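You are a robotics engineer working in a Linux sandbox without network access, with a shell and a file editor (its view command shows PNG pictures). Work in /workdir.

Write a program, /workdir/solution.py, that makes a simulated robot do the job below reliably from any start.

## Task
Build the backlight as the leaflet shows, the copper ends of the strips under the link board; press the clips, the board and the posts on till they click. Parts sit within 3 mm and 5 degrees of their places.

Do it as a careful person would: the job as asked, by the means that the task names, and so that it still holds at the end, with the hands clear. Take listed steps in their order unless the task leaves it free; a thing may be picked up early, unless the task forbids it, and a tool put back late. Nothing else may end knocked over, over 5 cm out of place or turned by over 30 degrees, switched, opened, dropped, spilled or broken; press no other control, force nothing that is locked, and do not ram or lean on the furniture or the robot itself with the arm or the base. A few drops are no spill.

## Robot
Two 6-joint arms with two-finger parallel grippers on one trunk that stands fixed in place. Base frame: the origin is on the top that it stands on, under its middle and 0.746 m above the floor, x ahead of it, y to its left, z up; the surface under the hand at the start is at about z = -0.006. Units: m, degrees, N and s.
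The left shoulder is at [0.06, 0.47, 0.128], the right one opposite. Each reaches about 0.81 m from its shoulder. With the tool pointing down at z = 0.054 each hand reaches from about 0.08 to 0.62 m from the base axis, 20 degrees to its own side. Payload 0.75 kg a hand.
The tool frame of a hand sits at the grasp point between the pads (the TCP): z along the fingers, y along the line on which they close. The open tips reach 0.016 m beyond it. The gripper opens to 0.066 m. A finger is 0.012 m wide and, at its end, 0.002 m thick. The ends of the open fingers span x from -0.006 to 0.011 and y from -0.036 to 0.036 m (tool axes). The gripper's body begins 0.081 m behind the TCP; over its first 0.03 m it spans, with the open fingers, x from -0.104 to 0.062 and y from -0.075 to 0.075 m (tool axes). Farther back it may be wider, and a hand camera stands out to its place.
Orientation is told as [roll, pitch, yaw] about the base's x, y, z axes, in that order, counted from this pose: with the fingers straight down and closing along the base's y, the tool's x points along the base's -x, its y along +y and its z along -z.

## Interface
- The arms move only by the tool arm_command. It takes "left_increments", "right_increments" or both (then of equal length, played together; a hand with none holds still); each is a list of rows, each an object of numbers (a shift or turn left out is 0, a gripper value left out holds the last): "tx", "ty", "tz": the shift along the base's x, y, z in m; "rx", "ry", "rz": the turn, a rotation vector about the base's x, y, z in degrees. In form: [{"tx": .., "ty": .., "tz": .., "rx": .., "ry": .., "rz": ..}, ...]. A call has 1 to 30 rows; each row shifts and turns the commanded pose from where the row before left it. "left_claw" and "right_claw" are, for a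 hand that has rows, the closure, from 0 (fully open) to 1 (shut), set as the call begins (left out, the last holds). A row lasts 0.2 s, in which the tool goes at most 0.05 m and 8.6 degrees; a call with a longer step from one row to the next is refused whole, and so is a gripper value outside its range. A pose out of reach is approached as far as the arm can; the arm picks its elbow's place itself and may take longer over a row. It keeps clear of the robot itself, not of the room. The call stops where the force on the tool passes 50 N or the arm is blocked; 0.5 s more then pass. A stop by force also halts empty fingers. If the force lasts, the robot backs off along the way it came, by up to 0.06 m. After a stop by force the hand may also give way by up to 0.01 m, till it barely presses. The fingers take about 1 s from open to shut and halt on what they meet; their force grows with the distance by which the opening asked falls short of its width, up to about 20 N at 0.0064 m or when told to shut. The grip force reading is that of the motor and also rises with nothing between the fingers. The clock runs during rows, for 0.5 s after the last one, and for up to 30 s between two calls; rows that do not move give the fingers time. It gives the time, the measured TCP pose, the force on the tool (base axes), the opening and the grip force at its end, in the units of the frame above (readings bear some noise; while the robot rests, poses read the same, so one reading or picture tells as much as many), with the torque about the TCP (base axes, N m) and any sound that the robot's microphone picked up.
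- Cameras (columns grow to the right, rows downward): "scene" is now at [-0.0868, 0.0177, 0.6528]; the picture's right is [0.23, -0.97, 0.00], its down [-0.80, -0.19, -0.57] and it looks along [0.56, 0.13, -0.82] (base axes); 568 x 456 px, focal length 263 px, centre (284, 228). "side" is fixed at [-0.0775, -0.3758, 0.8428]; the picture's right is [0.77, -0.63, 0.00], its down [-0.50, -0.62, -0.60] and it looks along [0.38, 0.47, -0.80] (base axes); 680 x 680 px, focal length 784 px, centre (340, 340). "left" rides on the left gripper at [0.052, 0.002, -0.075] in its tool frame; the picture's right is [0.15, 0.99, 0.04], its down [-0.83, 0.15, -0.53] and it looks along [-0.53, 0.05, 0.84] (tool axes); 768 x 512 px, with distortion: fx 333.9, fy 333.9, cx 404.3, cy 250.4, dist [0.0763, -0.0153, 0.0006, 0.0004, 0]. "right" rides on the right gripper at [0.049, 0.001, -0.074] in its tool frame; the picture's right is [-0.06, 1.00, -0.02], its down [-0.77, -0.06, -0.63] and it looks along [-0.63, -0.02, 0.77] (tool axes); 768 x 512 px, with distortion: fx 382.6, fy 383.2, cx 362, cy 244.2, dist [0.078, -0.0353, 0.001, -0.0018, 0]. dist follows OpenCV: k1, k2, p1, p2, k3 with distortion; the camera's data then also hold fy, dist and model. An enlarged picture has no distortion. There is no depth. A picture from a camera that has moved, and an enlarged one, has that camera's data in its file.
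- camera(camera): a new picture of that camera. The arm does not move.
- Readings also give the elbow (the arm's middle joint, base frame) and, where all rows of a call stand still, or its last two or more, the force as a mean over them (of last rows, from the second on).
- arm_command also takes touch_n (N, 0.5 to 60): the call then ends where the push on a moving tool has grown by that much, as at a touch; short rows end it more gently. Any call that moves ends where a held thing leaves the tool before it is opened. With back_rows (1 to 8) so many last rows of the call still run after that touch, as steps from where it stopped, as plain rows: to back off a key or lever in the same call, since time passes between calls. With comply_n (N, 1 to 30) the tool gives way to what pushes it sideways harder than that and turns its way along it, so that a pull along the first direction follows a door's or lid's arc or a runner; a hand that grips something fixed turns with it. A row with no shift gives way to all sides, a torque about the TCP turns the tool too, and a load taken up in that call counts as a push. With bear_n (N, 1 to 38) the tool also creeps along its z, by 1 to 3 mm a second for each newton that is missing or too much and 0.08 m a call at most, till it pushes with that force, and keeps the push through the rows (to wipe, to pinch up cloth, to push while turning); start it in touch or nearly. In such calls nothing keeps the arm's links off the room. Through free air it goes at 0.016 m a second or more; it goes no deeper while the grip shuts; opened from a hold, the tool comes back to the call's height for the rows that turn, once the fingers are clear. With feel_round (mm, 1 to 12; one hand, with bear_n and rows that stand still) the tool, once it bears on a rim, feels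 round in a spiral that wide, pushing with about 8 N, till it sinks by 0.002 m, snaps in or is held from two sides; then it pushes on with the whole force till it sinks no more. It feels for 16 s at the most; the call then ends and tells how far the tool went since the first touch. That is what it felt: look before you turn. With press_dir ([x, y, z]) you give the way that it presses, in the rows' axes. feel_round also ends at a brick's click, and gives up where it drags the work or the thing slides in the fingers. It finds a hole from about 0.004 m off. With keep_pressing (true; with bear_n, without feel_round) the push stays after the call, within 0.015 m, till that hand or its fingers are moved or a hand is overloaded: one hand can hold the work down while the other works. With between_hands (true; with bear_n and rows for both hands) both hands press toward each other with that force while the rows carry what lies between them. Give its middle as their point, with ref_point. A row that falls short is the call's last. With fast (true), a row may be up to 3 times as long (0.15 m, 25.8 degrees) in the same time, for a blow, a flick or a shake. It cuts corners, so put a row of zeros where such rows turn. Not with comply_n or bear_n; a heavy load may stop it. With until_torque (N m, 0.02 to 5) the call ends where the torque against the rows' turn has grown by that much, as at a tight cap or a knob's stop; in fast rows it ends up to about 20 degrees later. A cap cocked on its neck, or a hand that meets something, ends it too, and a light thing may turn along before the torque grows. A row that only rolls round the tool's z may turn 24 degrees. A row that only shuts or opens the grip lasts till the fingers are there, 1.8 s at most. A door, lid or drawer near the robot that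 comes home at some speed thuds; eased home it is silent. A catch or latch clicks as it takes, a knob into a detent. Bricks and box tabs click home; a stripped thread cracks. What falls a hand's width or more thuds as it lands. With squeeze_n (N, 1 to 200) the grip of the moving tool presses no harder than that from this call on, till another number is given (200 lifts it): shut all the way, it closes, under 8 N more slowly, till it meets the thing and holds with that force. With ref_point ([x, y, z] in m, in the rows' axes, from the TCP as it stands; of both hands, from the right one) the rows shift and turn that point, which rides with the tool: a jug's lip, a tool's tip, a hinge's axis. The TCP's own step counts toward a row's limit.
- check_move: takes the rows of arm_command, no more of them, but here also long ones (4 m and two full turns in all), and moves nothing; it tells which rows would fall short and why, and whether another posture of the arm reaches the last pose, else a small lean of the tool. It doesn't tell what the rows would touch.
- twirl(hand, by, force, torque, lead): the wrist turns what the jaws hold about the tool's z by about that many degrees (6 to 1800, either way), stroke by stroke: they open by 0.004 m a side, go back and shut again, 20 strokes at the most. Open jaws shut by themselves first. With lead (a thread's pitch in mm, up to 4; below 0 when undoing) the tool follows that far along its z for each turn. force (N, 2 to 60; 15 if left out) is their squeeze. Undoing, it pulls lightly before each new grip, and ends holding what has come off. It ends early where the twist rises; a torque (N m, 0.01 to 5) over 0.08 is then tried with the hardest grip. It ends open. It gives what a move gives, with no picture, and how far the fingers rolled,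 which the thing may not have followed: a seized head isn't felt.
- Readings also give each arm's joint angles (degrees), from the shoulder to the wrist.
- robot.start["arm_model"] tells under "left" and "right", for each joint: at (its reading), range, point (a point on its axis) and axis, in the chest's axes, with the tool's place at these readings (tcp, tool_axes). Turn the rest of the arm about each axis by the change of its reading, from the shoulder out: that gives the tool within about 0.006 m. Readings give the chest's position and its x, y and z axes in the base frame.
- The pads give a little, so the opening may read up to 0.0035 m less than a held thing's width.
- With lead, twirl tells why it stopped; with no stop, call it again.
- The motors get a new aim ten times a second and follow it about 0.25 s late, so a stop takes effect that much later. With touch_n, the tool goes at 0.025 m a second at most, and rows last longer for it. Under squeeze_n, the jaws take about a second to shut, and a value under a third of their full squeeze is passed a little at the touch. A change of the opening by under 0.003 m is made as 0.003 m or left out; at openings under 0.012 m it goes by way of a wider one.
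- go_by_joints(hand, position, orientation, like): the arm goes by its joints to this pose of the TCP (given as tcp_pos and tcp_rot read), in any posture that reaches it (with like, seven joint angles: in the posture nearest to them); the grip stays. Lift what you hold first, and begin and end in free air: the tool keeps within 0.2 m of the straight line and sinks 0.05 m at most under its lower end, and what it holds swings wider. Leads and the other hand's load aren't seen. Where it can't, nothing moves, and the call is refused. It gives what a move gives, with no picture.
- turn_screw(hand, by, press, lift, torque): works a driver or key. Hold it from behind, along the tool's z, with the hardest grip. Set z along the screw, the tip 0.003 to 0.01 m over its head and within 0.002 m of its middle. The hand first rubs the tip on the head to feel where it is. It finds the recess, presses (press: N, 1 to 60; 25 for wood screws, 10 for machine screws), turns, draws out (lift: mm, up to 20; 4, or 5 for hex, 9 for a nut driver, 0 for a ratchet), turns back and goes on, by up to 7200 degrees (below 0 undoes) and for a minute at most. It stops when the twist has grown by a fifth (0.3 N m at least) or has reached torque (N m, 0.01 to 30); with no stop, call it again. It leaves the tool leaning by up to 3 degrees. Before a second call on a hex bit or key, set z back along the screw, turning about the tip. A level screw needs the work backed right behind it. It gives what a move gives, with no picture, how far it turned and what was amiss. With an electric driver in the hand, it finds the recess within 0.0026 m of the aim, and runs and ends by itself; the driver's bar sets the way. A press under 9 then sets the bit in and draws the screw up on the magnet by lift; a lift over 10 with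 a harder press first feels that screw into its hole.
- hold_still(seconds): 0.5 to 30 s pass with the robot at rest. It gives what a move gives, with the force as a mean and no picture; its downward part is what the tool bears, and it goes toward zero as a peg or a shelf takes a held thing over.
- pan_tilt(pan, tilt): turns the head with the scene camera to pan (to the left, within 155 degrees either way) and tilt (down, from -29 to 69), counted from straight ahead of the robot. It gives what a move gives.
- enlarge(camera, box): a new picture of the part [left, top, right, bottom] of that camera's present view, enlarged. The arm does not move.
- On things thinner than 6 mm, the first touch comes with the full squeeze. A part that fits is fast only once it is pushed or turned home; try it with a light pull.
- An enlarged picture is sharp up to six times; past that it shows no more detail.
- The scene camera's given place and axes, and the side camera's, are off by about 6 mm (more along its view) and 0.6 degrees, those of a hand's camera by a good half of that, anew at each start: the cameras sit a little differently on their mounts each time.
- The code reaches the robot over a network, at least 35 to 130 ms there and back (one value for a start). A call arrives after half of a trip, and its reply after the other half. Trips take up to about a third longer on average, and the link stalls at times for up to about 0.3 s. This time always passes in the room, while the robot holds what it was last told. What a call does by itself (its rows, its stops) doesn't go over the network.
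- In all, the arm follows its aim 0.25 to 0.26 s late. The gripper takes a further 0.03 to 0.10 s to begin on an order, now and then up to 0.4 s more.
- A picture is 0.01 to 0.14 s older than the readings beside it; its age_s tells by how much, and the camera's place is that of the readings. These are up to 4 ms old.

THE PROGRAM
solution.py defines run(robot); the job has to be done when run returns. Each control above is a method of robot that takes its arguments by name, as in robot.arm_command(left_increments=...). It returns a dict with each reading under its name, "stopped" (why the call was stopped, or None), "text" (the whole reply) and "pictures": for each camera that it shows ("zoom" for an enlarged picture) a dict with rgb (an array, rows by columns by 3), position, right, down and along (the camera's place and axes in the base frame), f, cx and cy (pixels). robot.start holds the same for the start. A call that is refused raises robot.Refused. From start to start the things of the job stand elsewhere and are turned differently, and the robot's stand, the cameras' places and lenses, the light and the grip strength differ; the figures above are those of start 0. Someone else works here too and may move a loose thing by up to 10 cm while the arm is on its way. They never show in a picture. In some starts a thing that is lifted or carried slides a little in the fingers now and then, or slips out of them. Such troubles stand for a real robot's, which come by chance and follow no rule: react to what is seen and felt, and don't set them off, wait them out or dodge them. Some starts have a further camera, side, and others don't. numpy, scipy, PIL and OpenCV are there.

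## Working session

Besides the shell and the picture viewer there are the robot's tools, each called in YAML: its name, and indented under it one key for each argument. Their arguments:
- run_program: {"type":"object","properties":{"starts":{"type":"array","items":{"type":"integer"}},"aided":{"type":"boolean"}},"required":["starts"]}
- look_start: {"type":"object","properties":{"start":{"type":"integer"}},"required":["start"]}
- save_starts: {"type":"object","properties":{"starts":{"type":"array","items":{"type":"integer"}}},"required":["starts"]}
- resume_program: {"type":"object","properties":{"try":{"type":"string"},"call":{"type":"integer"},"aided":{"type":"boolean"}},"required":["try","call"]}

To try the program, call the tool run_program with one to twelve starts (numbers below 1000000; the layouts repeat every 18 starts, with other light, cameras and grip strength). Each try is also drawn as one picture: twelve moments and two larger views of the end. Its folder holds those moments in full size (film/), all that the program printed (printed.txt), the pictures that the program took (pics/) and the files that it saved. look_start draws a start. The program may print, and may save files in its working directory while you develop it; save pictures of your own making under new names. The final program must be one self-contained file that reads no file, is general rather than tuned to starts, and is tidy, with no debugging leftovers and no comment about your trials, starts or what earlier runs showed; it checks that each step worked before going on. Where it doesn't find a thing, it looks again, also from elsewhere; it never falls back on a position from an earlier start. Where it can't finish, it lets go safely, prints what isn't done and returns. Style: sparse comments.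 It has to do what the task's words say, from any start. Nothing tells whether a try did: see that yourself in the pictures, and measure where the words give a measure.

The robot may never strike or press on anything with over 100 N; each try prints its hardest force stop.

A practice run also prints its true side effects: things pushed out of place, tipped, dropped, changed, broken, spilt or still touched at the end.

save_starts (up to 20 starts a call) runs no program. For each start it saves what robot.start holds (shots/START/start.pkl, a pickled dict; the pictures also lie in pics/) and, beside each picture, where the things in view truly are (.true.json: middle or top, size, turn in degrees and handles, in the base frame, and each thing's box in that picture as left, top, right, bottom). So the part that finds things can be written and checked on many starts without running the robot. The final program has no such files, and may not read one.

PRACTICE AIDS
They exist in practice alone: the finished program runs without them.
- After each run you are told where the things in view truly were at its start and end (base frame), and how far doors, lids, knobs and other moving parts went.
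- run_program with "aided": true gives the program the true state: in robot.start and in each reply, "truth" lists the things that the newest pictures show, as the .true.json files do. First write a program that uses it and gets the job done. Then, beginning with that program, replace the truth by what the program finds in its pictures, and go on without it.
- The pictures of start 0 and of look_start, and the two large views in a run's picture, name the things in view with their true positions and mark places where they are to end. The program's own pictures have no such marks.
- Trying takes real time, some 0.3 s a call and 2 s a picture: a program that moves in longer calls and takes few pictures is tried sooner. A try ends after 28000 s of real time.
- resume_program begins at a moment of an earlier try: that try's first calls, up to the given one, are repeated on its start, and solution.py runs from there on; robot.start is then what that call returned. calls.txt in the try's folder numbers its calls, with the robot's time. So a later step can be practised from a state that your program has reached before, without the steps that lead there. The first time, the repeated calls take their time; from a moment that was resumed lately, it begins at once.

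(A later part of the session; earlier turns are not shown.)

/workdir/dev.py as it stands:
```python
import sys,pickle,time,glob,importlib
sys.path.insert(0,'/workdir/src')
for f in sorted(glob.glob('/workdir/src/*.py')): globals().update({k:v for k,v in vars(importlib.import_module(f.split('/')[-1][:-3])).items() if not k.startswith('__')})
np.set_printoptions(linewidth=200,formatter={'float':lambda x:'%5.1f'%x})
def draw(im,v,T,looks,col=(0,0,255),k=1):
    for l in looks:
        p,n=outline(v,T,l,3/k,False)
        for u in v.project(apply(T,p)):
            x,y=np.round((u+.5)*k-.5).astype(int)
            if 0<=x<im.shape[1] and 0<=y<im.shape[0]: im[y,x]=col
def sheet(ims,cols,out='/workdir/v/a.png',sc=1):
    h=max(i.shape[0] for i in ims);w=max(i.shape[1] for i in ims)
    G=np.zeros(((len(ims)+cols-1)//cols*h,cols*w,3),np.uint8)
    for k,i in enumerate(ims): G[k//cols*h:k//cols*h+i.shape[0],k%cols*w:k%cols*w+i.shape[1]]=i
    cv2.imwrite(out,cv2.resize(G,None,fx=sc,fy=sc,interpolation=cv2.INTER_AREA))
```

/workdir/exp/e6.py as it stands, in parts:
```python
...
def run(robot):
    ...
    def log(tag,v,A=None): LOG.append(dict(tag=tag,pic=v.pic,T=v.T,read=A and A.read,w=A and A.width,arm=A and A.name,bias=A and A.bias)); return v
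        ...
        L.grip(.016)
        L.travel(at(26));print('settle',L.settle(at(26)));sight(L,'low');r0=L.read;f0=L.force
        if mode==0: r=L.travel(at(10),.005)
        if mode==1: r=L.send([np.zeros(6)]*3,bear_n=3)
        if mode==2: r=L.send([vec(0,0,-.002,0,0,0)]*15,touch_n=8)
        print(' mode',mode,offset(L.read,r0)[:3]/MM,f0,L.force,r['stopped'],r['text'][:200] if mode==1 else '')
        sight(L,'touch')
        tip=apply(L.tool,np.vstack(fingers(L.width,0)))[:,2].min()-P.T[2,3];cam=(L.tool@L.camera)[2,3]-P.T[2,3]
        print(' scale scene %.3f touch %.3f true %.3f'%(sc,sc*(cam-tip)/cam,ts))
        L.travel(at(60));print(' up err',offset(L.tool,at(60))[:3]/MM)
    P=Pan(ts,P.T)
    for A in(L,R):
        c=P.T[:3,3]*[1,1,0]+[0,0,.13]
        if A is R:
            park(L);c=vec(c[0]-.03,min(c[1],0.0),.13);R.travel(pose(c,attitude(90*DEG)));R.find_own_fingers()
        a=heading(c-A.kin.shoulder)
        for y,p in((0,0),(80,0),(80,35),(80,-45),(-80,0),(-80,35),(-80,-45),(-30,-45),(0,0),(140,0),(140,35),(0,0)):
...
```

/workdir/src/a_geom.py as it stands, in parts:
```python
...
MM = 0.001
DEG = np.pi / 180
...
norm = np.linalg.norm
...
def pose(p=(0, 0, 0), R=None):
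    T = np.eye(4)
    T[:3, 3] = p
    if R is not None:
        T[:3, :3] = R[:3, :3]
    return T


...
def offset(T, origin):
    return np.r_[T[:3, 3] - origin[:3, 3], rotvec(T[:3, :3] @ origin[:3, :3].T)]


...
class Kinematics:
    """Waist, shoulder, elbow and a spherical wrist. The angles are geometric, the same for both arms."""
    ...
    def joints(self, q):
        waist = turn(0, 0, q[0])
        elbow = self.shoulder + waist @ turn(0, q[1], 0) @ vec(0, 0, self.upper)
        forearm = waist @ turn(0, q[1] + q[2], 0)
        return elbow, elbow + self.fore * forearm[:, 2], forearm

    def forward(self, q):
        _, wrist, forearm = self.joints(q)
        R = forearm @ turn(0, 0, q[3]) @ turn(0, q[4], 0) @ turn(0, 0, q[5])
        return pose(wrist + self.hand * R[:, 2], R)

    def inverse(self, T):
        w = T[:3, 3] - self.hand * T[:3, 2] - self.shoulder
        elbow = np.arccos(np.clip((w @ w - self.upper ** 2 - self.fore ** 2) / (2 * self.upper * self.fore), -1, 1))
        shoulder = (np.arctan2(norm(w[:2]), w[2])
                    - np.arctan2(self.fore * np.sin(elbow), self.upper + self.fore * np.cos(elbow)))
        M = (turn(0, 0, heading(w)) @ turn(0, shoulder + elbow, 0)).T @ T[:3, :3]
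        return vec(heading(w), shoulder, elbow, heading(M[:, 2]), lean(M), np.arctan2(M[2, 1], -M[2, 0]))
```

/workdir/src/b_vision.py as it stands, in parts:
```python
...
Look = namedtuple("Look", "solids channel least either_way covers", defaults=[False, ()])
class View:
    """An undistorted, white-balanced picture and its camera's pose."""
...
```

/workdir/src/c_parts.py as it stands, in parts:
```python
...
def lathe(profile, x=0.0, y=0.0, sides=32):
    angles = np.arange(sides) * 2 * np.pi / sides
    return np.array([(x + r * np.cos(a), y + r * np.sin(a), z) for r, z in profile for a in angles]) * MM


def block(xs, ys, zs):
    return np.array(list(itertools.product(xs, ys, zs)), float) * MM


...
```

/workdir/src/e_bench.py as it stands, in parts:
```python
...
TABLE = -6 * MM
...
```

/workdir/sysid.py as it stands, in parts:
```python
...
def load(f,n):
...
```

run_program:
  starts: [0,1,2,3,4,5,6,7,8]
  aided: true

```text
start 0: the program ran to its end; ended at 319 s after 208 calls; force stops 0; side effects: none; picture: runs/009_start0/film.png
truly, at the start (base frame, m): backlight pan middle [0.283, 0.109, 0.008], turned -154.0 degrees; backlight strip middle [0.348, 0.429, 0.012], turned -176.0 degrees; backlight strip middle [0.346, 0.385, 0.012], turned -173.0 degrees; backlight strip middle [0.367, 0.33, 0.012], turned -163.0 degrees; black strip clip middle [0.254, -0.13, 0.006], turned 130.0 degrees; black strip clip middle [0.273, -0.177, 0.006], turned 80.0 degrees; black strip clip middle [0.218, -0.197, 0.006], turned -140.0 degrees; black strip clip middle [0.33, -0.144, 0.006], turned -161.0 degrees; black strip clip middle [0.301, -0.179, 0.006], turned 114.0 degrees; black strip clip middle [0.319, -0.219, 0.006],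 turned -1.0 degrees; white diffuser post middle [0.363, -0.164, 0.013], turned 87.0 degrees; white diffuser post middle [0.352, -0.193, 0.013], turned -118.0 degrees; white diffuser post middle [0.344, -0.231, 0.013], turned 166.0 degrees; white diffuser post middle [0.444, -0.235, 0.005], turned -112.0 degrees; white diffuser post middle [0.385, -0.212, 0.005], turned -81.0 degrees; green link board middle [0.304, -0.271, 0.01], turned 73.0 degrees
truly, at the end (base frame, m): backlight pan middle [0.283, 0.109, 0.008], turned -154.0 degrees; backlight strip middle [0.348, 0.429, 0.012], turned -176.0 degrees; backlight strip middle [0.346, 0.385, 0.012], turned -173.0 degrees; backlight strip middle [0.367, 0.33, 0.012], turned -163.0 degrees; black strip clip middle [0.254, -0.13, 0.006], turned 130.0 degrees; black strip clip middle [0.273, -0.177, 0.006], turned 80.0 degrees; black strip clip middle [0.218, -0.197, 0.006], turned -140.0 degrees; black strip clip middle [0.33, -0.144, 0.006], turned -161.0 degrees; black strip clip middle [0.301, -0.179, 0.006], turned 114.0 degrees; black strip clip middle [0.319, -0.219, 0.006], turned -1.0 degrees; white diffuser post middle [0.363, -0.164, 0.013], turned 87.0 degrees; white diffuser post middle [0.352, -0.193, 0.013], turned -118.0 degrees; white diffuser post middle [0.344, -0.231, 0.013], turned 166.0 degrees; white diffuser post middle [0.444, -0.235, 0.005], turned -112.0 degrees; white diffuser post middle [0.385, -0.212, 0.005], turned -81.0 degrees; green link board middle [0.304, -0.271, 0.01], turned 73.0 degrees

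start 1: the program ran to its end; ended at 275 s after 181 calls; force stops 0; side effects: none; picture: runs/009_start1/film.png
truly, at the start (base frame, m): backlight pan middle [0.292, 0.069, 0.006], turned -96.0 degrees; backlight strip middle [0.334, 0.392, 0.011], turned 175.0 degrees; backlight strip middle [0.333, 0.341, 0.011], turned 179.0 degrees; backlight strip middle [0.363, 0.297, 0.011], turned -178.0 degrees; black strip clip middle [0.178, -0.193, 0.004], turned 51.0 degrees; black strip clip middle [0.201, -0.329, 0.004], turned -77.0 degrees; black strip clip middle [0.257, -0.275, 0.004], turned -58.0 degrees; black strip clip middle [0.181, -0.308, 0.004], turned 140.0 degrees; black strip clip middle [0.273, -0.25, 0.004], turned 166.0 degrees; black strip clip middle [0.158, -0.324, 0.004], turned -113.0 degrees; white diffuser post middle [0.198, -0.244, 0.004], turned -77.0 degrees; white diffuser post middle [0.222, -0.184, 0.004], turned -90.0 degrees; white diffuser post middle [0.251, -0.312, 0.004], turned 175.0 degrees; white diffuser post middle [0.281, -0.365, 0.0], turned -64.0 degrees; white diffuser post middle [0.406, -0.33, 0.0], turned -78.0 degrees; green link board middle [0.246, -0.146, 0.001], turned -94.0 degrees
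truly, at the end (base frame, m): backlight pan middle [0.292, 0.069, 0.006], turned -96.0 degrees; backlight strip middle [0.334, 0.392, 0.011], turned 175.0 degrees; backlight strip middle [0.333, 0.341, 0.011], turned 179.0 degrees; backlight strip middle [0.363, 0.297, 0.011], turned -178.0 degrees; black strip clip middle [0.178, -0.193, 0.004], turned 51.0 degrees; black strip clip middle [0.201, -0.329, 0.004], turned -77.0 degrees; black strip clip middle [0.257, -0.275, 0.004], turned -58.0 degrees; black strip clip middle [0.181, -0.308, 0.004], turned 140.0 degrees; black strip clip middle [0.273, -0.25, 0.004], turned 166.0 degrees; black strip clip middle [0.158, -0.324, 0.004], turned -113.0 degrees; white diffuser post middle [0.198, -0.244, 0.004], turned -77.0 degrees; white diffuser post middle [0.222, -0.184, 0.004], turned -90.0 degrees; white diffuser post middle [0.251, -0.312, 0.004], turned 175.0 degrees; white diffuser post middle [0.281, -0.365, 0.0], turned -64.0 degrees; white diffuser post middle [0.406, -0.33, 0.0], turned -78.0 degrees; green link board middle [0.246, -0.146, 0.001], turned -94.0 degrees

start 2: the program ran to its end; ended at 290 s after 196 calls; force stops 0; side effects: none; picture: runs/009_start2/film.png
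truly, at the start (base frame, m): backlight pan middle [0.312, 0.112, 0.01], turned 2.0 degrees; backlight strip middle [0.31, 0.503, 0.016], turned 179.0 degrees; backlight strip middle [0.352, 0.433, 0.016], turned 175.0 degrees; backlight strip middle [0.351, 0.387, 0.016], turned 0.0 degrees; black strip clip middle [0.228, -0.198, 0.009], turned 89.0 degrees; black strip clip middle [0.251, -0.158, 0.009], turned 65.0 degrees; black strip clip middle [0.24, -0.051, 0.005], turned 48.0 degrees; black strip clip middle [0.35, -0.101, 0.009], turned 139.0 degrees; black strip clip middle [0.328, -0.138, 0.009], turned -176.0 degrees; black strip clip middle [0.268, -0.112, 0.009], turned 162.0 degrees; white diffuser post middle [0.305, -0.197, 0.008], turned -180.0 degrees; white diffuser post middle [0.386, -0.131, 0.015], turned -7.0 degrees; white diffuser post middle [0.385, -0.195, 0.015], turned 112.0 degrees; white diffuser post middle [0.428, -0.203, 0.008], turned -70.0 degrees; white diffuser post middle [0.455, -0.094, 0.008], turned -62.0 degrees; green link board middle [0.341, -0.243, 0.01], turned -96.0 degrees
truly, at the end (base frame, m): backlight pan middle [0.312, 0.112, 0.01], turned 2.0 degrees; backlight strip middle [0.31, 0.503, 0.016], turned 179.0 degrees; backlight strip middle [0.352, 0.433, 0.016], turned 175.0 degrees; backlight strip middle [0.351, 0.387, 0.016], turned 0.0 degrees; black strip clip middle [0.228, -0.198, 0.009], turned 89.0 degrees; black strip clip middle [0.251, -0.158, 0.009], turned 65.0 degrees; black strip clip middle [0.24, -0.051, 0.005], turned 48.0 degrees; black strip clip middle [0.35, -0.101, 0.009], turned 139.0 degrees; black strip clip middle [0.328, -0.138, 0.009], turned -176.0 degrees; black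 strip clip middle [0.268, -0.112, 0.009], turned 162.0 degrees; white diffuser post middle [0.305, -0.197, 0.008], turned -180.0 degrees; white diffuser post middle [0.386, -0.131, 0.015], turned -7.0 degrees; white diffuser post middle [0.385, -0.195, 0.015], turned 112.0 degrees; white diffuser post middle [0.428, -0.203, 0.008], turned -70.0 degrees; white diffuser post middle [0.455, -0.094, 0.008], turned -62.0 degrees; green link board middle [0.341, -0.243, 0.01], turned -96.0 degrees

start 3: the program ran to its end; ended at 341 s after 226 calls; force stops 0; side effects: none; picture: runs/009_start3/film.png
truly, at the start (base frame, m): backlight pan middle [0.329, 0.098, 0.01], turned -95.0 degrees; backlight strip middle [0.376, 0.408, 0.016], turned -180.0 degrees; backlight strip middle [0.382, 0.366, 0.016], turned 175.0 degrees; backlight strip middle [0.382, 0.331, 0.016], turned 176.0 degrees; black strip clip middle [0.197, -0.186, 0.009], turned -12.0 degrees; black strip clip middle [0.207, -0.108, 0.005], turned 136.0 degrees; black strip clip middle [0.238, -0.192, 0.009], turned -50.0 degrees; black strip clip middle [0.259, -0.104, 0.005], turned 117.0 degrees; black strip clip middle [0.312, -0.123, 0.005], turned 12.0 degrees; black strip clip middle [0.255, -0.277, 0.009], turned -66.0 degrees; white diffuser post middle [0.332, -0.2, 0.015], turned 39.0 degrees; white diffuser post middle [0.226, -0.234, 0.009], turned 169.0 degrees; white diffuser post middle [0.179, -0.271, 0.009], turned 116.0 degrees; white diffuser post middle [0.374, -0.324, 0.009], turned -77.0 degrees; white diffuser post middle [0.485, -0.226, 0.004], turned -116.0 degrees; green link board middle [0.273, -0.322, 0.013], turned 79.0 degrees
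truly, at the end (base frame, m): backlight pan middle [0.329, 0.098, 0.01], turned -95.0 degrees; backlight strip middle [0.376, 0.408, 0.016], turned -180.0 degrees; backlight strip middle [0.382, 0.366, 0.016], turned 175.0 degrees; backlight strip middle [0.382, 0.331, 0.016], turned 176.0 degrees; black strip clip middle [0.197, -0.186, 0.009], turned -12.0 degrees; black strip clip middle [0.207, -0.108, 0.005], turned 136.0 degrees; black strip clip middle [0.238, -0.192, 0.009], turned -50.0 degrees; black strip clip middle [0.259, -0.104, 0.005], turned 117.0 degrees; black strip clip middle [0.312, -0.123, 0.005], turned 12.0 degrees; black strip clip middle [0.255, -0.277, 0.009], turned -66.0 degrees; white diffuser post middle [0.332, -0.2, 0.015], turned 39.0 degrees; white diffuser post middle [0.226, -0.234, 0.009], turned 169.0 degrees; white diffuser post middle [0.179, -0.271, 0.009], turned 116.0 degrees; white diffuser post middle [0.374, -0.324, 0.009], turned -77.0 degrees; white diffuser post middle [0.485, -0.226, 0.004], turned -116.0 degrees; green link board middle [0.273, -0.322, 0.013], turned 79.0 degrees

start 4: the program ran to its end; ended at 275 s after 188 calls; force stops 0; side effects: none; picture: runs/009_start4/film.png
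truly, at the start (base frame, m): backlight pan middle [0.299, 0.13, 0.009], turned -5.0 degrees; backlight strip middle [0.34, 0.46, 0.014], turned -174.0 degrees; backlight strip middle [0.328, 0.413, 0.014], turned 180.0 degrees; backlight strip middle [0.324, 0.359, 0.014], turned 175.0 degrees; black strip clip middle [0.302, -0.056, 0.003], turned -110.0 degrees; black strip clip middle [0.291, -0.172, 0.007], turned 116.0 degrees; black strip clip middle [0.215, -0.188, 0.007], turned -80.0 degrees; black strip clip middle [0.309, -0.13, 0.007], turned -48.0 degrees; black strip clip middle [0.327, -0.153, 0.007], turned -73.0 degrees; black strip clip middle [0.197, -0.235, 0.007], turned 144.0 degrees; white diffuser post middle [0.258, -0.153, 0.006], turned 178.0 degrees; white diffuser post middle [0.255, -0.049, 0.002], turned -58.0 degrees; white diffuser post middle [0.359, -0.187, 0.013], turned 112.0 degrees; white diffuser post middle [0.205, -0.085, 0.007], turned -14.0 degrees; white diffuser post middle [0.424, -0.185, 0.006], turned 1.0 degrees; green link board middle [0.31, -0.229, 0.011], turned 91.0 degrees
truly, at the end (base frame, m): backlight pan middle [0.299, 0.13, 0.009], turned -5.0 degrees; backlight strip middle [0.34, 0.46, 0.014], turned -174.0 degrees; backlight strip middle [0.328, 0.413, 0.014], turned 180.0 degrees; backlight strip middle [0.324, 0.359, 0.014], turned 175.0 degrees; black strip clip middle [0.302, -0.056, 0.003], turned -110.0 degrees; black strip clip middle [0.291, -0.172, 0.007], turned 116.0 degrees; black strip clip middle [0.215, -0.188, 0.007], turned -80.0 degrees; black strip clip middle [0.309, -0.13, 0.007], turned -48.0 degrees; black strip clip middle [0.327, -0.153, 0.007], turned -73.0 degrees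; black strip clip middle [0.197, -0.235, 0.007], turned 144.0 degrees; white diffuser post middle [0.258, -0.153, 0.006], turned 178.0 degrees; white diffuser post middle [0.255, -0.049, 0.002], turned -58.0 degrees; white diffuser post middle [0.359, -0.187, 0.013], turned 112.0 degrees; white diffuser post middle [0.205, -0.085, 0.007], turned -14.0 degrees; white diffuser post middle [0.424, -0.185, 0.006], turned 1.0 degrees; green link board middle [0.31, -0.229, 0.011], turned 91.0 degrees

start 5: the program ran to its end; ended at 313 s after 203 calls; force stops 0; side effects: none; picture: runs/009_start5/film.png
truly, at the start (base frame, m): backlight pan middle [0.254, 0.057, 0.008], turned -94.0 degrees; backlight strip middle [0.319, 0.386, 0.014], turned 178.0 degrees; backlight strip middle [0.317, 0.341, 0.014], turned 179.0 degrees; backlight strip middle [0.316, 0.296, 0.014], turned 178.0 degrees; black strip clip middle [0.166, -0.197, 0.007], turned -7.0 degrees; black strip clip middle [0.199, -0.222, 0.007], turned -156.0 degrees; black strip clip middle [0.214, -0.278, 0.007], turned -105.0 degrees; black strip clip middle [0.257, -0.285, 0.007], turned 46.0 degrees; black strip clip middle [0.162, -0.286, 0.007], turned -98.0 degrees; black strip clip middle [0.172, -0.227, 0.007], turned -175.0 degrees; white diffuser post middle [0.19, -0.136, 0.002], turned 103.0 degrees; white diffuser post middle [0.229, -0.171, 0.006], turned 131.0 degrees; white diffuser post middle [0.289, -0.253, 0.013], turned -31.0 degrees; white diffuser post middle [0.395, -0.222, 0.002], turned 66.0 degrees; white diffuser post middle [0.291, -0.162, 0.006], turned -100.0 degrees; green link board middle [0.269, -0.327, 0.01], turned 85.0 degrees
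truly, at the end (base frame, m): backlight pan middle [0.254, 0.057, 0.008], turned -94.0 degrees; backlight strip middle [0.319, 0.386, 0.014], turned 178.0 degrees; backlight strip middle [0.317, 0.341, 0.014], turned 179.0 degrees; backlight strip middle [0.316, 0.296, 0.014], turned 178.0 degrees; black strip clip middle [0.166, -0.197, 0.007], turned -7.0 degrees; black strip clip middle [0.199, -0.222, 0.007], turned -156.0 degrees; black strip clip middle [0.214, -0.278, 0.007], turned -105.0 degrees; black strip clip middle [0.257, -0.285, 0.007], turned 46.0 degrees; black strip clip middle [0.162, -0.286, 0.007], turned -98.0 degrees; black strip clip middle [0.172, -0.227, 0.007], turned -175.0 degrees; white diffuser post middle [0.19, -0.136, 0.002], turned 103.0 degrees; white diffuser post middle [0.229, -0.171, 0.006], turned 131.0 degrees; white diffuser post middle [0.289, -0.253, 0.013], turned -31.0 degrees; white diffuser post middle [0.395, -0.222, 0.002], turned 66.0 degrees; white diffuser post middle [0.291, -0.162, 0.006], turned -100.0 degrees; green link board middle [0.269, -0.327, 0.01], turned 85.0 degrees

start 6: the program ran to its end; ended at 304 s after 208 calls; force stops 0; side effects: none; picture: runs/009_start6/film.png
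truly, at the start (base frame, m): backlight pan middle [0.311, 0.097, 0.011], turned -85.0 degrees; backlight strip middle [0.343, 0.457, 0.018], turned -174.0 degrees; backlight strip middle [0.325, 0.41, 0.018], turned -175.0 degrees; backlight strip middle [0.322, 0.356, 0.018], turned 177.0 degrees; black strip clip middle [0.299, -0.194, 0.01], turned -56.0 degrees; black strip clip middle [0.43, -0.314, 0.01], turned 3.0 degrees; black strip clip middle [0.275, -0.097, 0.01], turned 120.0 degrees; black strip clip middle [0.219, -0.109, 0.006], turned -54.0 degrees; black strip clip middle [0.259, -0.225, 0.01], turned 68.0 degrees; black strip clip middle [0.294, -0.279, 0.01], turned 63.0 degrees; white diffuser post middle [0.346, -0.31, 0.009], turned -119.0 degrees; white diffuser post middle [0.336, -0.217, 0.009], turned -176.0 degrees; white diffuser post middle [0.368, -0.201, 0.009], turned 26.0 degrees; white diffuser post middle [0.479, -0.235, 0.006], turned -89.0 degrees; white diffuser post middle [0.331, -0.181, 0.009], turned -122.0 degrees; green link board middle [0.425, -0.222, 0.014], turned 171.0 degrees
truly, at the end (base frame, m): backlight pan middle [0.311, 0.097, 0.011], turned -85.0 degrees; backlight strip middle [0.343, 0.457, 0.018], turned -174.0 degrees; backlight strip middle [0.325, 0.41, 0.018], turned -175.0 degrees; backlight strip middle [0.322, 0.356, 0.018], turned 177.0 degrees; black strip clip middle [0.299, -0.194, 0.01], turned -56.0 degrees; black strip clip middle [0.43, -0.314, 0.01], turned 3.0 degrees; black strip clip middle [0.275, -0.097, 0.01], turned 120.0 degrees; black strip clip middle [0.219, -0.109, 0.006], turned -54.0 degrees; black strip clip middle [0.259, -0.225, 0.01], turned 68.0 degrees;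 black strip clip middle [0.294, -0.279, 0.01], turned 63.0 degrees; white diffuser post middle [0.346, -0.31, 0.009], turned -119.0 degrees; white diffuser post middle [0.336, -0.217, 0.009], turned -176.0 degrees; white diffuser post middle [0.368, -0.201, 0.009], turned 26.0 degrees; white diffuser post middle [0.479, -0.235, 0.006], turned -89.0 degrees; white diffuser post middle [0.331, -0.181, 0.009], turned -122.0 degrees; green link board middle [0.425, -0.222, 0.014], turned 171.0 degrees

start 7: the program ran to its end; ended at 298 s after 203 calls; force stops 0; side effects: none; picture: runs/009_start7/film.png
truly, at the start (base frame, m): backlight pan middle [0.311, 0.089, 0.009], turned 176.0 degrees; backlight strip middle [0.332, 0.416, 0.014], turned -11.0 degrees; backlight strip middle [0.342, 0.375, 0.014], turned -10.0 degrees; backlight strip middle [0.314, 0.301, 0.014], turned 173.0 degrees; black strip clip middle [0.355, -0.185, 0.007], turned 138.0 degrees; black strip clip middle [0.264, -0.208, 0.007], turned -49.0 degrees; black strip clip middle [0.294, -0.092, 0.003], turned 29.0 degrees; black strip clip middle [0.26, -0.095, 0.003], turned -65.0 degrees; black strip clip middle [0.361, -0.127, 0.007], turned -41.0 degrees; black strip clip middle [0.319, -0.25, 0.007], turned 52.0 degrees; white diffuser post middle [0.356, -0.24, 0.006], turned -54.0 degrees; white diffuser post middle [0.385, -0.156, 0.014], turned 117.0 degrees; white diffuser post middle [0.265, -0.247, 0.006], turned -158.0 degrees; white diffuser post middle [0.23, -0.297, 0.002], turned -111.0 degrees; white diffuser post middle [0.411, -0.127, 0.006], turned -31.0 degrees; green link board middle [0.421, -0.251, 0.008], turned 115.0 degrees
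truly, at the end (base frame, m): backlight pan middle [0.311, 0.089, 0.009], turned 176.0 degrees; backlight strip middle [0.332, 0.416, 0.014], turned -11.0 degrees; backlight strip middle [0.342, 0.375, 0.014], turned -10.0 degrees; backlight strip middle [0.314, 0.301, 0.014], turned 173.0 degrees; black strip clip middle [0.355, -0.185, 0.007], turned 138.0 degrees; black strip clip middle [0.264, -0.208, 0.007], turned -49.0 degrees; black strip clip middle [0.294, -0.092, 0.003], turned 29.0 degrees; black strip clip middle [0.26, -0.095, 0.003], turned -65.0 degrees; black strip clip middle [0.361, -0.127, 0.007], turned -41.0 degrees; black strip clip middle [0.319, -0.25, 0.007], turned 52.0 degrees; white diffuser post middle [0.356, -0.24, 0.006], turned -54.0 degrees; white diffuser post middle [0.385, -0.156, 0.014], turned 117.0 degrees; white diffuser post middle [0.265, -0.247, 0.006], turned -158.0 degrees; white diffuser post middle [0.23, -0.297, 0.002], turned -111.0 degrees; white diffuser post middle [0.411, -0.127, 0.006], turned -31.0 degrees; green link board middle [0.421, -0.251, 0.008], turned 115.0 degrees

start 8: the program ran to its end; ended at 309 s after 202 calls; force stops 0; side effects: none; picture: runs/009_start8/film.png
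truly, at the start (base frame, m): backlight pan middle [0.31, 0.085, 0.004], turned -94.0 degrees; backlight strip middle [0.395, 0.43, 0.01], turned 165.0 degrees; backlight strip middle [0.376, 0.377, 0.01], turned 169.0 degrees; backlight strip middle [0.39, 0.324, 0.01], turned 177.0 degrees; black strip clip middle [0.265, -0.194, 0.002], turned -5.0 degrees; black strip clip middle [0.252, -0.17, 0.002], turned 49.0 degrees; black strip clip middle [0.356, -0.171, 0.002], turned 82.0 degrees; black strip clip middle [0.332, -0.206, 0.002], turned -167.0 degrees; black strip clip middle [0.217, -0.235, 0.002], turned 113.0 degrees; black strip clip middle [0.302, -0.221, 0.002], turned 174.0 degrees; white diffuser post middle [0.238, -0.107, -0.002], turned -20.0 degrees; white diffuser post middle [0.318, -0.145, 0.002], turned -82.0 degrees; white diffuser post middle [0.228, -0.279, 0.002], turned -115.0 degrees; white diffuser post middle [0.441, -0.16, 0.002], turned 82.0 degrees; white diffuser post middle [0.463, -0.125, -0.002], turned -41.0 degrees; green link board middle [0.328, -0.265, 0.006], turned 73.0 degrees
truly, at the end (base frame, m): backlight pan middle [0.31, 0.085, 0.004], turned -94.0 degrees; backlight strip middle [0.395, 0.43, 0.01], turned 165.0 degrees; backlight strip middle [0.376, 0.377, 0.01], turned 169.0 degrees; backlight strip middle [0.39, 0.324, 0.01], turned 177.0 degrees; black strip clip middle [0.265, -0.194, 0.002], turned -5.0 degrees; black strip clip middle [0.252, -0.17, 0.002], turned 49.0 degrees; black strip clip middle [0.356, -0.171, 0.002], turned 82.0 degrees; black strip clip middle [0.332, -0.206, 0.002], turned -167.0 degrees; black strip clip middle [0.217, -0.235, 0.002], turned 113.0 degrees; black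 strip clip middle [0.302, -0.221, 0.002], turned 174.0 degrees; white diffuser post middle [0.238, -0.107, -0.002], turned -20.0 degrees; white diffuser post middle [0.318, -0.145, 0.002], turned -82.0 degrees; white diffuser post middle [0.228, -0.279, 0.002], turned -115.0 degrees; white diffuser post middle [0.441, -0.16, 0.002], turned 82.0 degrees; white diffuser post middle [0.463, -0.125, -0.002], turned -41.0 degrees; green link board middle [0.328, -0.265, 0.006], turned 73.0 degrees
```

```bash
cd /workdir && cut -c1-330 runs/009_start2/printed.txt | grep -v '^ *$'; for s in 0 1 3 4 5 6 7 8; do grep -h -E '^ (mode|scale)' runs/009_start$s/printed.txt | sed -E 's/ mode . (\[[^]]*\]).*/\1/; s/ scale scene//; s/touch //; s/true //' | tr '\n' ' '; echo; done
```

```text
first l True [ -7.1  -2.7  -7.6] [ -1.1   1.9   2.7] [-55.7  22.4  85.7   0.4  73.0 -56.8]
settle 3
low l True [ -6.0  -2.4  -7.2] [ -1.0   1.8   3.3] [-55.3  29.4  94.0   1.7  56.0 -54.6]
 mode 0 [ -2.0  -0.9  -9.6] [  1.4  -0.6  -0.4] [  0.5  -0.2  12.6] None 
touch l True [ -6.0  -2.3  -7.0] [ -0.9   1.8   3.3] [-55.8  30.4  94.7   2.4  54.3 -55.6]
 scale scene 0.931 touch 0.935 true 0.935
 up err [ -1.5  -2.0  -3.6]
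settle 3
low l True [ -6.1  -2.4  -7.0] [ -1.0   1.8   3.2] [-56.0  29.6  93.3   2.9  57.4 -55.6]
 mode 1 [  1.1  -1.6  -0.5] [ -1.0   1.5   0.5] [ -1.1   1.6   1.0] None t: 31.1
left_tcp_pos: [0.2929, 0.1398, 0.0306]
left_tcp_rot: [1.3, -2.1, -1.9]
left_ft_force: [-1.1, 1.6, 1.0]
left_mean force: [-1.23, 1.73, 0.65]
left_torque: [0.01, 0.06, -0.06]
left_gripper_width:
touch l True [ -6.1  -2.3  -7.1] [ -0.9   1.8   3.2] [-56.0  29.7  93.3   3.0  56.7 -55.7]
 scale scene 0.931 touch 0.826 true 0.935
 up err [  1.9   1.8  -3.8]
settle 1
low l True [ -5.8  -2.5  -7.2] [ -1.0   1.8   3.3] [-55.8  29.0  94.3   2.6  56.1 -55.5]
 mode 2 [  0.9  -3.9 -11.0] [  3.2  -3.3  -2.5] [ -1.3   1.5  -0.4] stopped in row 13 (left hand): the force on the tool changed by as much as was asked; the commanded pose now lies on the row's line, as far along as the tool got 
touch l True [ -5.6  -1.9  -7.3] [ -0.9   1.8   3.3] [-56.0  29.9  95.3   2.5  52.7 -55.8]
 scale scene 0.931 touch 0.934 true 0.935
 up err [  3.0  -0.6  -3.2]
 err [ -0.7  -1.6   1.3] [ -0.5   1.2  -0.1] 1 tilt   0   0 l True [ -7.3  -2.6  -6.9] [ -1.0   2.1   2.6] [-56.1  17.1  88.8   1.2  74.5   2.7]
 err [ -0.7  -1.1  -4.1] [  2.0  -0.2  -0.5] 3 tilt  80   0 l True [ -6.7  -2.3  -6.8] [ -0.6   2.3   2.5] [-64.2  27.7  74.3   2.6  77.7 -86.2]
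 err [  2.7  -1.8   0.3] [ -0.1   0.1   1.2] 1 tilt  80  35 l True [ -3.6  -3.9  -1.8] [ -0.8   2.4   2.0] [-42.9  37.2  65.6 -30.0  92.2 -61.6]
 err [  0.0   0.7   1.8] [  1.3   0.1  -1.7] 2 tilt  80 -45 l True [ -4.6   2.2 -11.3] [ -0.6   1.7   2.8] [-87.2  35.6  76.0  44.9  88.2 -119.5]
 err [  0.1  -1.5  -0.6] [  2.0   1.9   1.4] 1 tilt -80   0 l True [ -6.4  -2.5  -6.6] [ -1.3   1.9   2.5] [-48.2  26.4  75.2   1.9  77.4  90.0]
 err [ -1.4  -0.3  -0.5] [  0.6   0.2  -1.2] 4 tilt -80  35 l True [ -5.6   1.3 -10.4] [ -1.1   1.9   2.6] [-69.6  34.8  71.7  35.6  88.9  62.8]
 err [ -0.9   1.1   0.2] [  0.5   1.5   1.5] 3 tilt -80 -45 l True [ -2.1  -3.8  -1.8] [ -1.3   2.1   2.0] [-25.6  36.3  70.4 -38.8  92.4 117.8]
 err [ -0.9   0.6   5.5] [  1.2  -0.6  -0.3] 4 tilt -30 -45 l True [ -1.4  -3.7  -2.7] [ -1.8   2.3   2.6] [-28.6   0.2 121.6 -54.7  45.0  96.7]
 err [  1.6   1.1  -2.9] [  0.9  -0.2  -0.8] 5 tilt   0   0 l True [ -7.5  -1.7  -7.3] [ -1.2   2.0   2.7] [-57.6  16.7  90.3   3.3  73.5  -0.0]
 err [ -2.7  -2.1  -4.9] [  2.4   0.8  -0.6] 6 tilt 140   0 l True [ -5.3  -3.1  -6.5] [ -0.6   2.5   2.2] [-60.0  39.0  56.2   1.6  84.3 -141.8]
 err [  0.4  -0.7   2.5] [ -0.6   0.4   0.8] 4 tilt 140  35 l True [ -1.7  -3.9  -3.4] [ -1.1   3.1   2.3] [-43.9  17.4  95.9 -35.6  49.2 -105.5]
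 err [ -0.4   0.1   1.5] [  1.5   2.3  -0.7] 3 tilt   0   0 l True [ -7.4  -1.6  -7.0] [ -1.0   2.0   2.7] [-57.7  15.9  91.4   3.6  72.0  -0.7]
 err [ -0.6  -0.7  -3.2] [ -0.7  -0.2   0.4] 7 tilt   0   0 r True [ -7.1  -4.4 -10.9] [  0.5  -0.2   0.1] [ 65.5  41.3  54.3  -0.6  84.3   0.2]
 err [ -1.8   3.2   1.9] [ -0.5   2.1  -0.2] 8 tilt  80   0 r True [ -5.3  -4.6 -11.0] [  0.8   0.3   0.3] [ 62.6  46.9  42.7   0.7  90.8 -82.3]
 err [  0.5   2.1   1.4] [ -0.1   0.1   1.2] 1 tilt  80  35 r True [ -5.8  -4.8 -12.5] [  0.2   0.3   0.7] [ 76.9  57.4  30.5 -34.1 104.8 -73.5]
 err [  0.3   0.4  -2.0] [ -1.1   1.4  -2.0] 4 tilt  80 -45 r True [ -3.8  -3.9  -8.7] [  0.6   0.0  -0.8] [ 46.2  48.1  51.4  44.3  89.5 -102.1]
 err [  0.8  -0.5  -3.0] [ -2.9   0.9   1.5] 5 tilt -80   0 r True [ -7.1  -3.8 -11.7] [  0.4  -0.1   0.2] [ 67.1  46.3  44.1  -0.4  90.0  81.1]
 err [ -1.1   0.1   1.5] [ -0.7   0.0  -1.2] 8 tilt -80  35 r True [ -6.0  -3.4  -9.7] [  0.8  -0.2  -0.3] [ 53.2  57.1  30.6  32.8 104.6  73.1]
 err [  1.3  -0.4   1.5] [ -1.7  -0.1   2.1] 8 tilt -80 -45 r True [ -6.5  -5.0 -13.6] [ -0.5   0.3   0.7] [ 83.7  47.5  52.7 -44.4  88.8 102.2]
 err [ -1.2   0.3   3.7] [  0.3   1.5  -0.2] 4 tilt -30 -45 r True [ -8.5  -5.7 -11.9] [ -0.5  -0.0   0.3] [ 77.5  21.9  93.6 -49.2  38.8  75.8]
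 err [ -1.1   1.2  -0.8] [ -0.2   1.2  -0.5] 8 tilt   0   0 r True [ -6.7  -4.4 -10.8] [  0.5  -0.1   0.2] [ 64.4  43.2  48.4   0.8  88.4  -0.5]
 err [  1.3   1.1   1.1] [ -2.2   2.5  -0.2] 8 tilt 140   0 r True [ -4.5  -3.8 -12.1] [  0.6   0.9   0.2] [ 63.8  51.9  33.9  -0.5  95.1 -141.3]
 err [ -0.0  -2.3  -0.4] [ -0.5  -0.0   0.8] 3 tilt 140  35 r True [ -6.8  -5.0 -11.1] [ -0.2   0.3   0.5] [ 74.9  30.1  77.1 -34.0  53.3 -113.9]
 err [ -0.8   2.3   2.5] [ -3.3  -0.1  -0.1] 8 tilt   0   0 r True [ -7.1  -4.3 -10.9] [  0.5  -0.2   0.2] [ 64.8  42.3  50.6  -0.1  86.6  -0.0]
[  0.4  -1.3 -12.5]  1.052 1.082 1.062 [  1.0  -1.5  -0.6]  1.052 0.951 1.062 [  0.7  -1.9 -10.3]  1.052 1.080 1.062 
[  2.6  -4.5  -8.0]  1.033 1.027 1.024 [  1.3  -1.0  -1.1]  1.033 0.933 1.024 [  0.2   0.0  -9.6]  1.033 1.026 1.024 
[  0.3   0.5  -9.1]  0.969 0.975 0.974 [  1.3  -1.8  -0.1]  0.969 0.862 0.974 [  0.7  -1.6 -11.2]  0.969 0.976 0.974 
[  1.2   1.3  -8.2]  1.024 1.013 1.015 [  1.4  -2.1  -0.2]  1.024 0.902 1.015 [  1.7  -2.0  -7.5]  1.024 1.013 1.015 
[  1.5  -1.2  -9.1]  0.968 0.973 0.971 [  1.5  -1.9  -1.8]  0.968 0.884 0.971 [  1.7  -1.2 -11.7]  0.968 0.973 0.971 
[ -1.4  -0.4  -7.4]  0.933 0.925 0.924 [  0.3  -0.2  -5.7]  0.933 0.881 0.924 [ -0.2   0.8 -10.9]  0.933 0.925 0.924 
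[ -1.0   1.9 -11.7]  1.045 1.076 1.059 [  0.6  -1.3  -1.5]  1.045 0.962 1.059 [  2.4  -3.3 -13.5]  1.045 1.075 1.059 
[  2.4   0.9 -10.2]  1.011 1.018 1.015 [  0.5   0.1  -4.0]  1.011 0.949 1.015 [  1.7  -1.8  -9.5]  1.011 1.017 1.015 
```

```bash
cd /workdir && cat > t4.py <<'E'
from dev import *
data=[]
for s in range(9):
    D=pickle.load(open(f'runs/009_start{s}/log.pkl','rb'));d=pickle.load(open(f'shots/{s}/start.pkl','rb'))
    for a in('left','right'):
        k=Kinematics(d['arm_model'][a],np.array(d['chest position']))
        E=[e for e in D['log'] if e['arm']==a and e['tag'].startswith('tilt')]
        data.append((s,a,k,[(e['read'],e['bias']) for e in E]))
    if s in(0,7,1): print([e['w'] for e in D['log'] if e['arm']=='left'][:9], sum(e['tag']=='none' for e in D['log']))
pickle.dump(data,open('v/bias.pkl','wb'))
E
python3 t4.py; cat > t5.py <<'E'
from dev import *
data=pickle.load(open('v/bias.pkl','rb'))
def feats(k,T):
    q=k.inverse(T);J=np.array([offset(k.forward(q+1e-5*d),T)/1e-5 for d in np.eye(6)]).T
    R=np.kron(np.eye(2),T[:3,:3])
    el,wr,_=k.joints(q);sh=k.shoulder
    r=lambda p:norm((p-sh)[:2])
    sag=np.c_[J[:,1]*(r(el)+r(wr))/.7,J[:,2]*(r(wr)-r(el))/.3]
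    return dict(J=J*2*DEG,t=np.eye(6)[:,:3]*8*MM,r=np.eye(6)[:,3:]*1*DEG,ct=R[:,:3]*2*MM,cr=R[:,3:]*.5*DEG,sag=sag*DEG,g=J*(q-[np.sign(-sh[1]),.6,1.2,0,1.3,0])*.01)
W=np.r_[[1/MM]*3,[1/(.4*DEG)]*3]/.5
for names in (['t','r'],['J','t'],['J','t','r'],['J','t','ct','cr'],['J','t','r','ct','cr'],['J','t','r','ct','cr','sag'],['J','t','r','ct','cr','g'],['t','r','ct','cr']):
    res=[];loo=[];one=[];X=[]
    for s,a,k,E in data:
        A=np.array([np.hstack([feats(k,T)[n] for n in names]) for T,b in E]);y=np.array([b for T,b in E])
        def fit(ix):
            M=(A[ix]*W[:,None]).reshape(-1,A.shape[2]);return np.linalg.solve(M.T@M+np.eye(A.shape[2]),M.T@(y[ix]*W).ravel())
        x=fit(np.arange(len(E)));res+=list(y-A@x);X.append(x)
        loo+=[y[i]-A[i]@fit(np.arange(len(E))!=i) for i in range(len(E))]
        vert=np.array([T[2,2]<-.98 for T,b in E]);one+=list((y-A@fit(vert))[~vert])
    f=lambda r:np.sqrt(np.mean(np.square(r),0))/np.r_[[MM]*3,[DEG]*3]
    print(names,'loo',f(loo),'vert->tilt',f(one))
    if names==['J','t','r','ct','cr','sag']: print(np.array(X)[:8]);print(np.mean(X,0));print(np.std(X,0))
E
python3 t5.py
```

```text
[0.066, 0.0161, 0.0161, 0.0161, 0.0161, 0.0161, 0.0161, 0.0161, 0.0161] 10
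[0.066, 0.0167, 0.0167, 0.0167, 0.0167, 0.0167, 0.0167, 0.0167, 0.0167] 0
[0.0661, 0.0164, 0.0157, 0.0164, 0.0164, 0.0164, 0.0164, 0.0164, 0.0164] 6
['t', 'r'] loo [  2.5   1.9   2.9   1.0   0.8   0.6] vert->tilt [  3.8   2.8   3.9   1.3   1.1   0.9]
['J', 't'] loo [  0.8   0.8   0.7   0.3   0.3   0.1] vert->tilt [  1.4   1.6   1.1   0.5   0.4   0.8]
['J', 't', 'r'] loo [  0.8   0.8   0.6   0.3   0.3   0.1] vert->tilt [  1.6   2.0   1.5   0.7   0.5   0.9]
['J', 't', 'ct', 'cr'] loo [  0.6   0.7   0.7   0.3   0.3   0.1] vert->tilt [  1.0   1.1   1.1   0.4   0.4   0.3]
['J', 't', 'r', 'ct', 'cr'] loo [  0.6   0.7   0.7   0.3   0.3   0.1] vert->tilt [  1.1   1.2   1.1   0.5   0.4   0.5]
['J', 't', 'r', 'ct', 'cr', 'sag'] loo [  0.6   0.7   0.6   0.3   0.3   0.1] vert->tilt [  1.1   1.2   1.1   0.5   0.4   0.5]
[[ -0.3  -0.1  -0.1   1.0   0.1   1.0   0.0   0.4  -0.7   0.1  -0.3   0.0   0.4  -0.2  -0.1  -0.4  -0.3   0.2   0.0   0.8]
 [  0.0   0.3  -0.2   0.6  -0.5   0.7  -0.3   0.0  -0.2   0.2   0.2  -0.2   0.3  -0.2   0.3   0.0   0.1   0.2   0.1  -0.3]
 [ -0.1  -0.1   0.1   0.5   0.2   1.3   0.6  -0.5  -0.5   0.1   0.1  -0.0   0.2   0.2   0.1   0.4  -0.1   0.3   0.1   0.0]
 [ -0.0   0.1  -0.2   0.3  -0.4  -1.4   0.1  -0.4  -0.4  -0.3   0.1  -0.1   0.2  -0.2   0.4  -0.3  -0.5  -0.3  -0.0  -0.2]
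 [  0.3  -0.1  -0.1  -1.1   0.2  -0.6  -0.3  -0.3  -0.9  -0.0   0.2   0.1   0.3  -0.2  -0.2  -0.2  -0.2  -0.2   0.0   0.3]
 [ -0.0   0.6   0.2   0.4  -0.5  -0.2  -0.6  -1.0   0.0   0.3  -0.8  -0.2   0.3   0.1   0.2   0.3  -0.4  -0.1  -0.0  -0.2]
 [  0.7   0.1   0.1  -1.7  -0.5   0.6  -0.8   0.2  -0.6  -0.1  -0.4   0.0   0.2  -0.1  -0.1   0.6  -0.1   0.1   0.0  -0.0]
 [  0.2  -0.1   0.2  -0.6   0.3  -1.5   0.3   0.1  -1.1  -0.6  -0.4   0.3   0.3  -0.1   0.5  -0.1  -0.1  -0.4   0.1   0.1]]
[  0.1   0.0  -0.0  -0.1  -0.1  -0.2  -0.1   0.1  -0.6  -0.0  -0.1  -0.1   0.3  -0.0   0.1   0.1  -0.1  -0.0   0.0   0.0]
[  0.3   0.2   0.2   1.0   0.4   1.1   0.5   0.8   0.5   0.4   0.4   0.2   0.1   0.2   0.4   0.4   0.2   0.3   0.1   0.6]
['J', 't', 'r', 'ct', 'cr', 'g'] loo [  0.7   0.7   0.7   0.3   0.3   0.1] vert->tilt [  1.1   1.2   1.1   0.5   0.4   0.4]
['t', 'r', 'ct', 'cr'] loo [  2.4   1.9   3.0   0.4   0.4   0.5] vert->tilt [  3.7   2.7   3.9   1.1   1.0   0.9]
```

```bash
cd /workdir
cat > t6.py <<'E'
from dev import *
ims=[]
for s in range(9):
    D=pickle.load(open(f'runs/009_start{s}/log.pkl','rb'))
    print(s,''.join('x' if e['tag']=='none' else e['arm'][0] for e in D['log'] if e['arm']))
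    if s in(0,7):
        ims+=[e['pic']['rgb'][...,::-1] for e in [e for e in D['log'] if e['tag']=='first']+[e for e in D['log'] if e['tag']=='touch'][:1]+[e for e in D['log'] if e['tag']=='none'][:1]]
sheet(ims,3,sc=.7)
E
python3 t6.py; head -4 runs/009_start7/printed.txt
```

```text
0 lxxxxxxllllllllllllrrrxxrxrrrxr
1 lllllllllllllllllllrrrrrrrrrrrr
2 lllllllllllllllllllrrrrrrrrrrrr
3 lllllllllllllllllllrrrrrrxrrrrr
4 lllllllllllllllllxlrrrrrrxxrrrr
5 lllllllllllllllllllrrrxrrxrrrrr
6 lllllllllllllllllllrrrrrrxrrrrr
7 lxxxxxxllllllllllllrrrrrrrrrrrr
8 lllllllllllllllllllrrrxrrxrrrrr
first l True [  2.2  -4.4  -8.5] [  0.1  -0.2   0.5] [-56.9  26.3  79.0   1.2  75.6 -53.6]
settle 2
low l False [  2.2  -4.4  -8.5] [  0.1  -0.2   0.5] [-56.3  32.3  89.0  -0.9  58.9 -51.7]
 mode 0 [ -1.0   1.9 -11.7] [ -1.8   2.4   0.0] [ -0.6   1.8  14.3] None 
```

View /workdir/v/a.png

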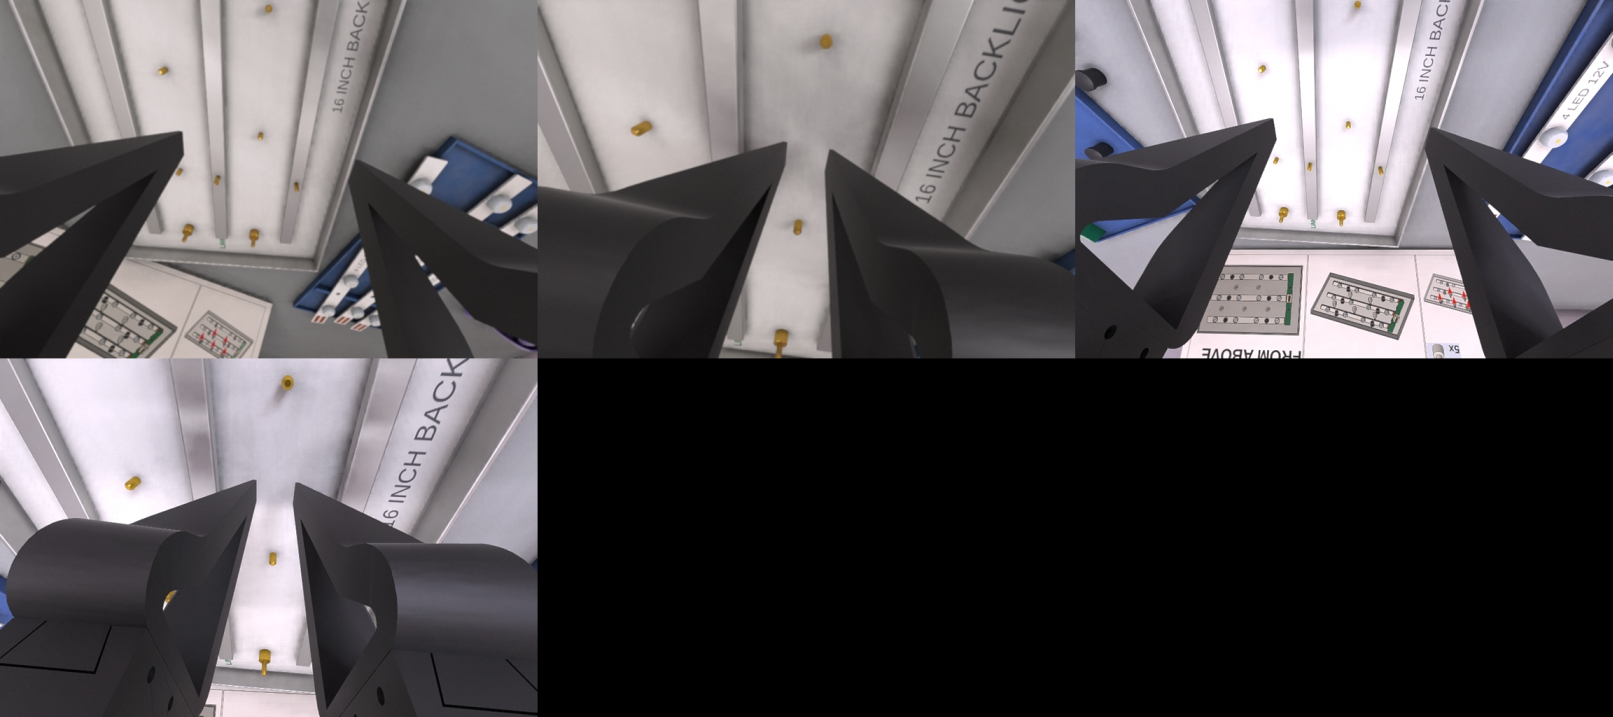

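```bash
cd /workdir && cat > t6.py <<'E'
from dev import *
ims=[]
for s in (0,2,3,5,7,8):
    D=pickle.load(open(f'runs/009_start{s}/log.pkl','rb'))
    e=D['log'][1];v=View(e['pic']);im=e['pic']['rgb'][...,::-1].copy()
    for sol in [lathe([(55,0),(55,45)]),lathe([(38,45),(38,100)])]+[block((-150,165),(y-103,y+103),(0,20)) for y in(470,-470)]+[lathe([(75,20),(75,160)],60,y) for y in(470,-470)]:
        draw(im,v,pose((0,0,TABLE)),[Look([sol],0,0)])
    ims.append(im)
sheet(ims,3)
E
python3 t6.py
```

```text
(no output)
```

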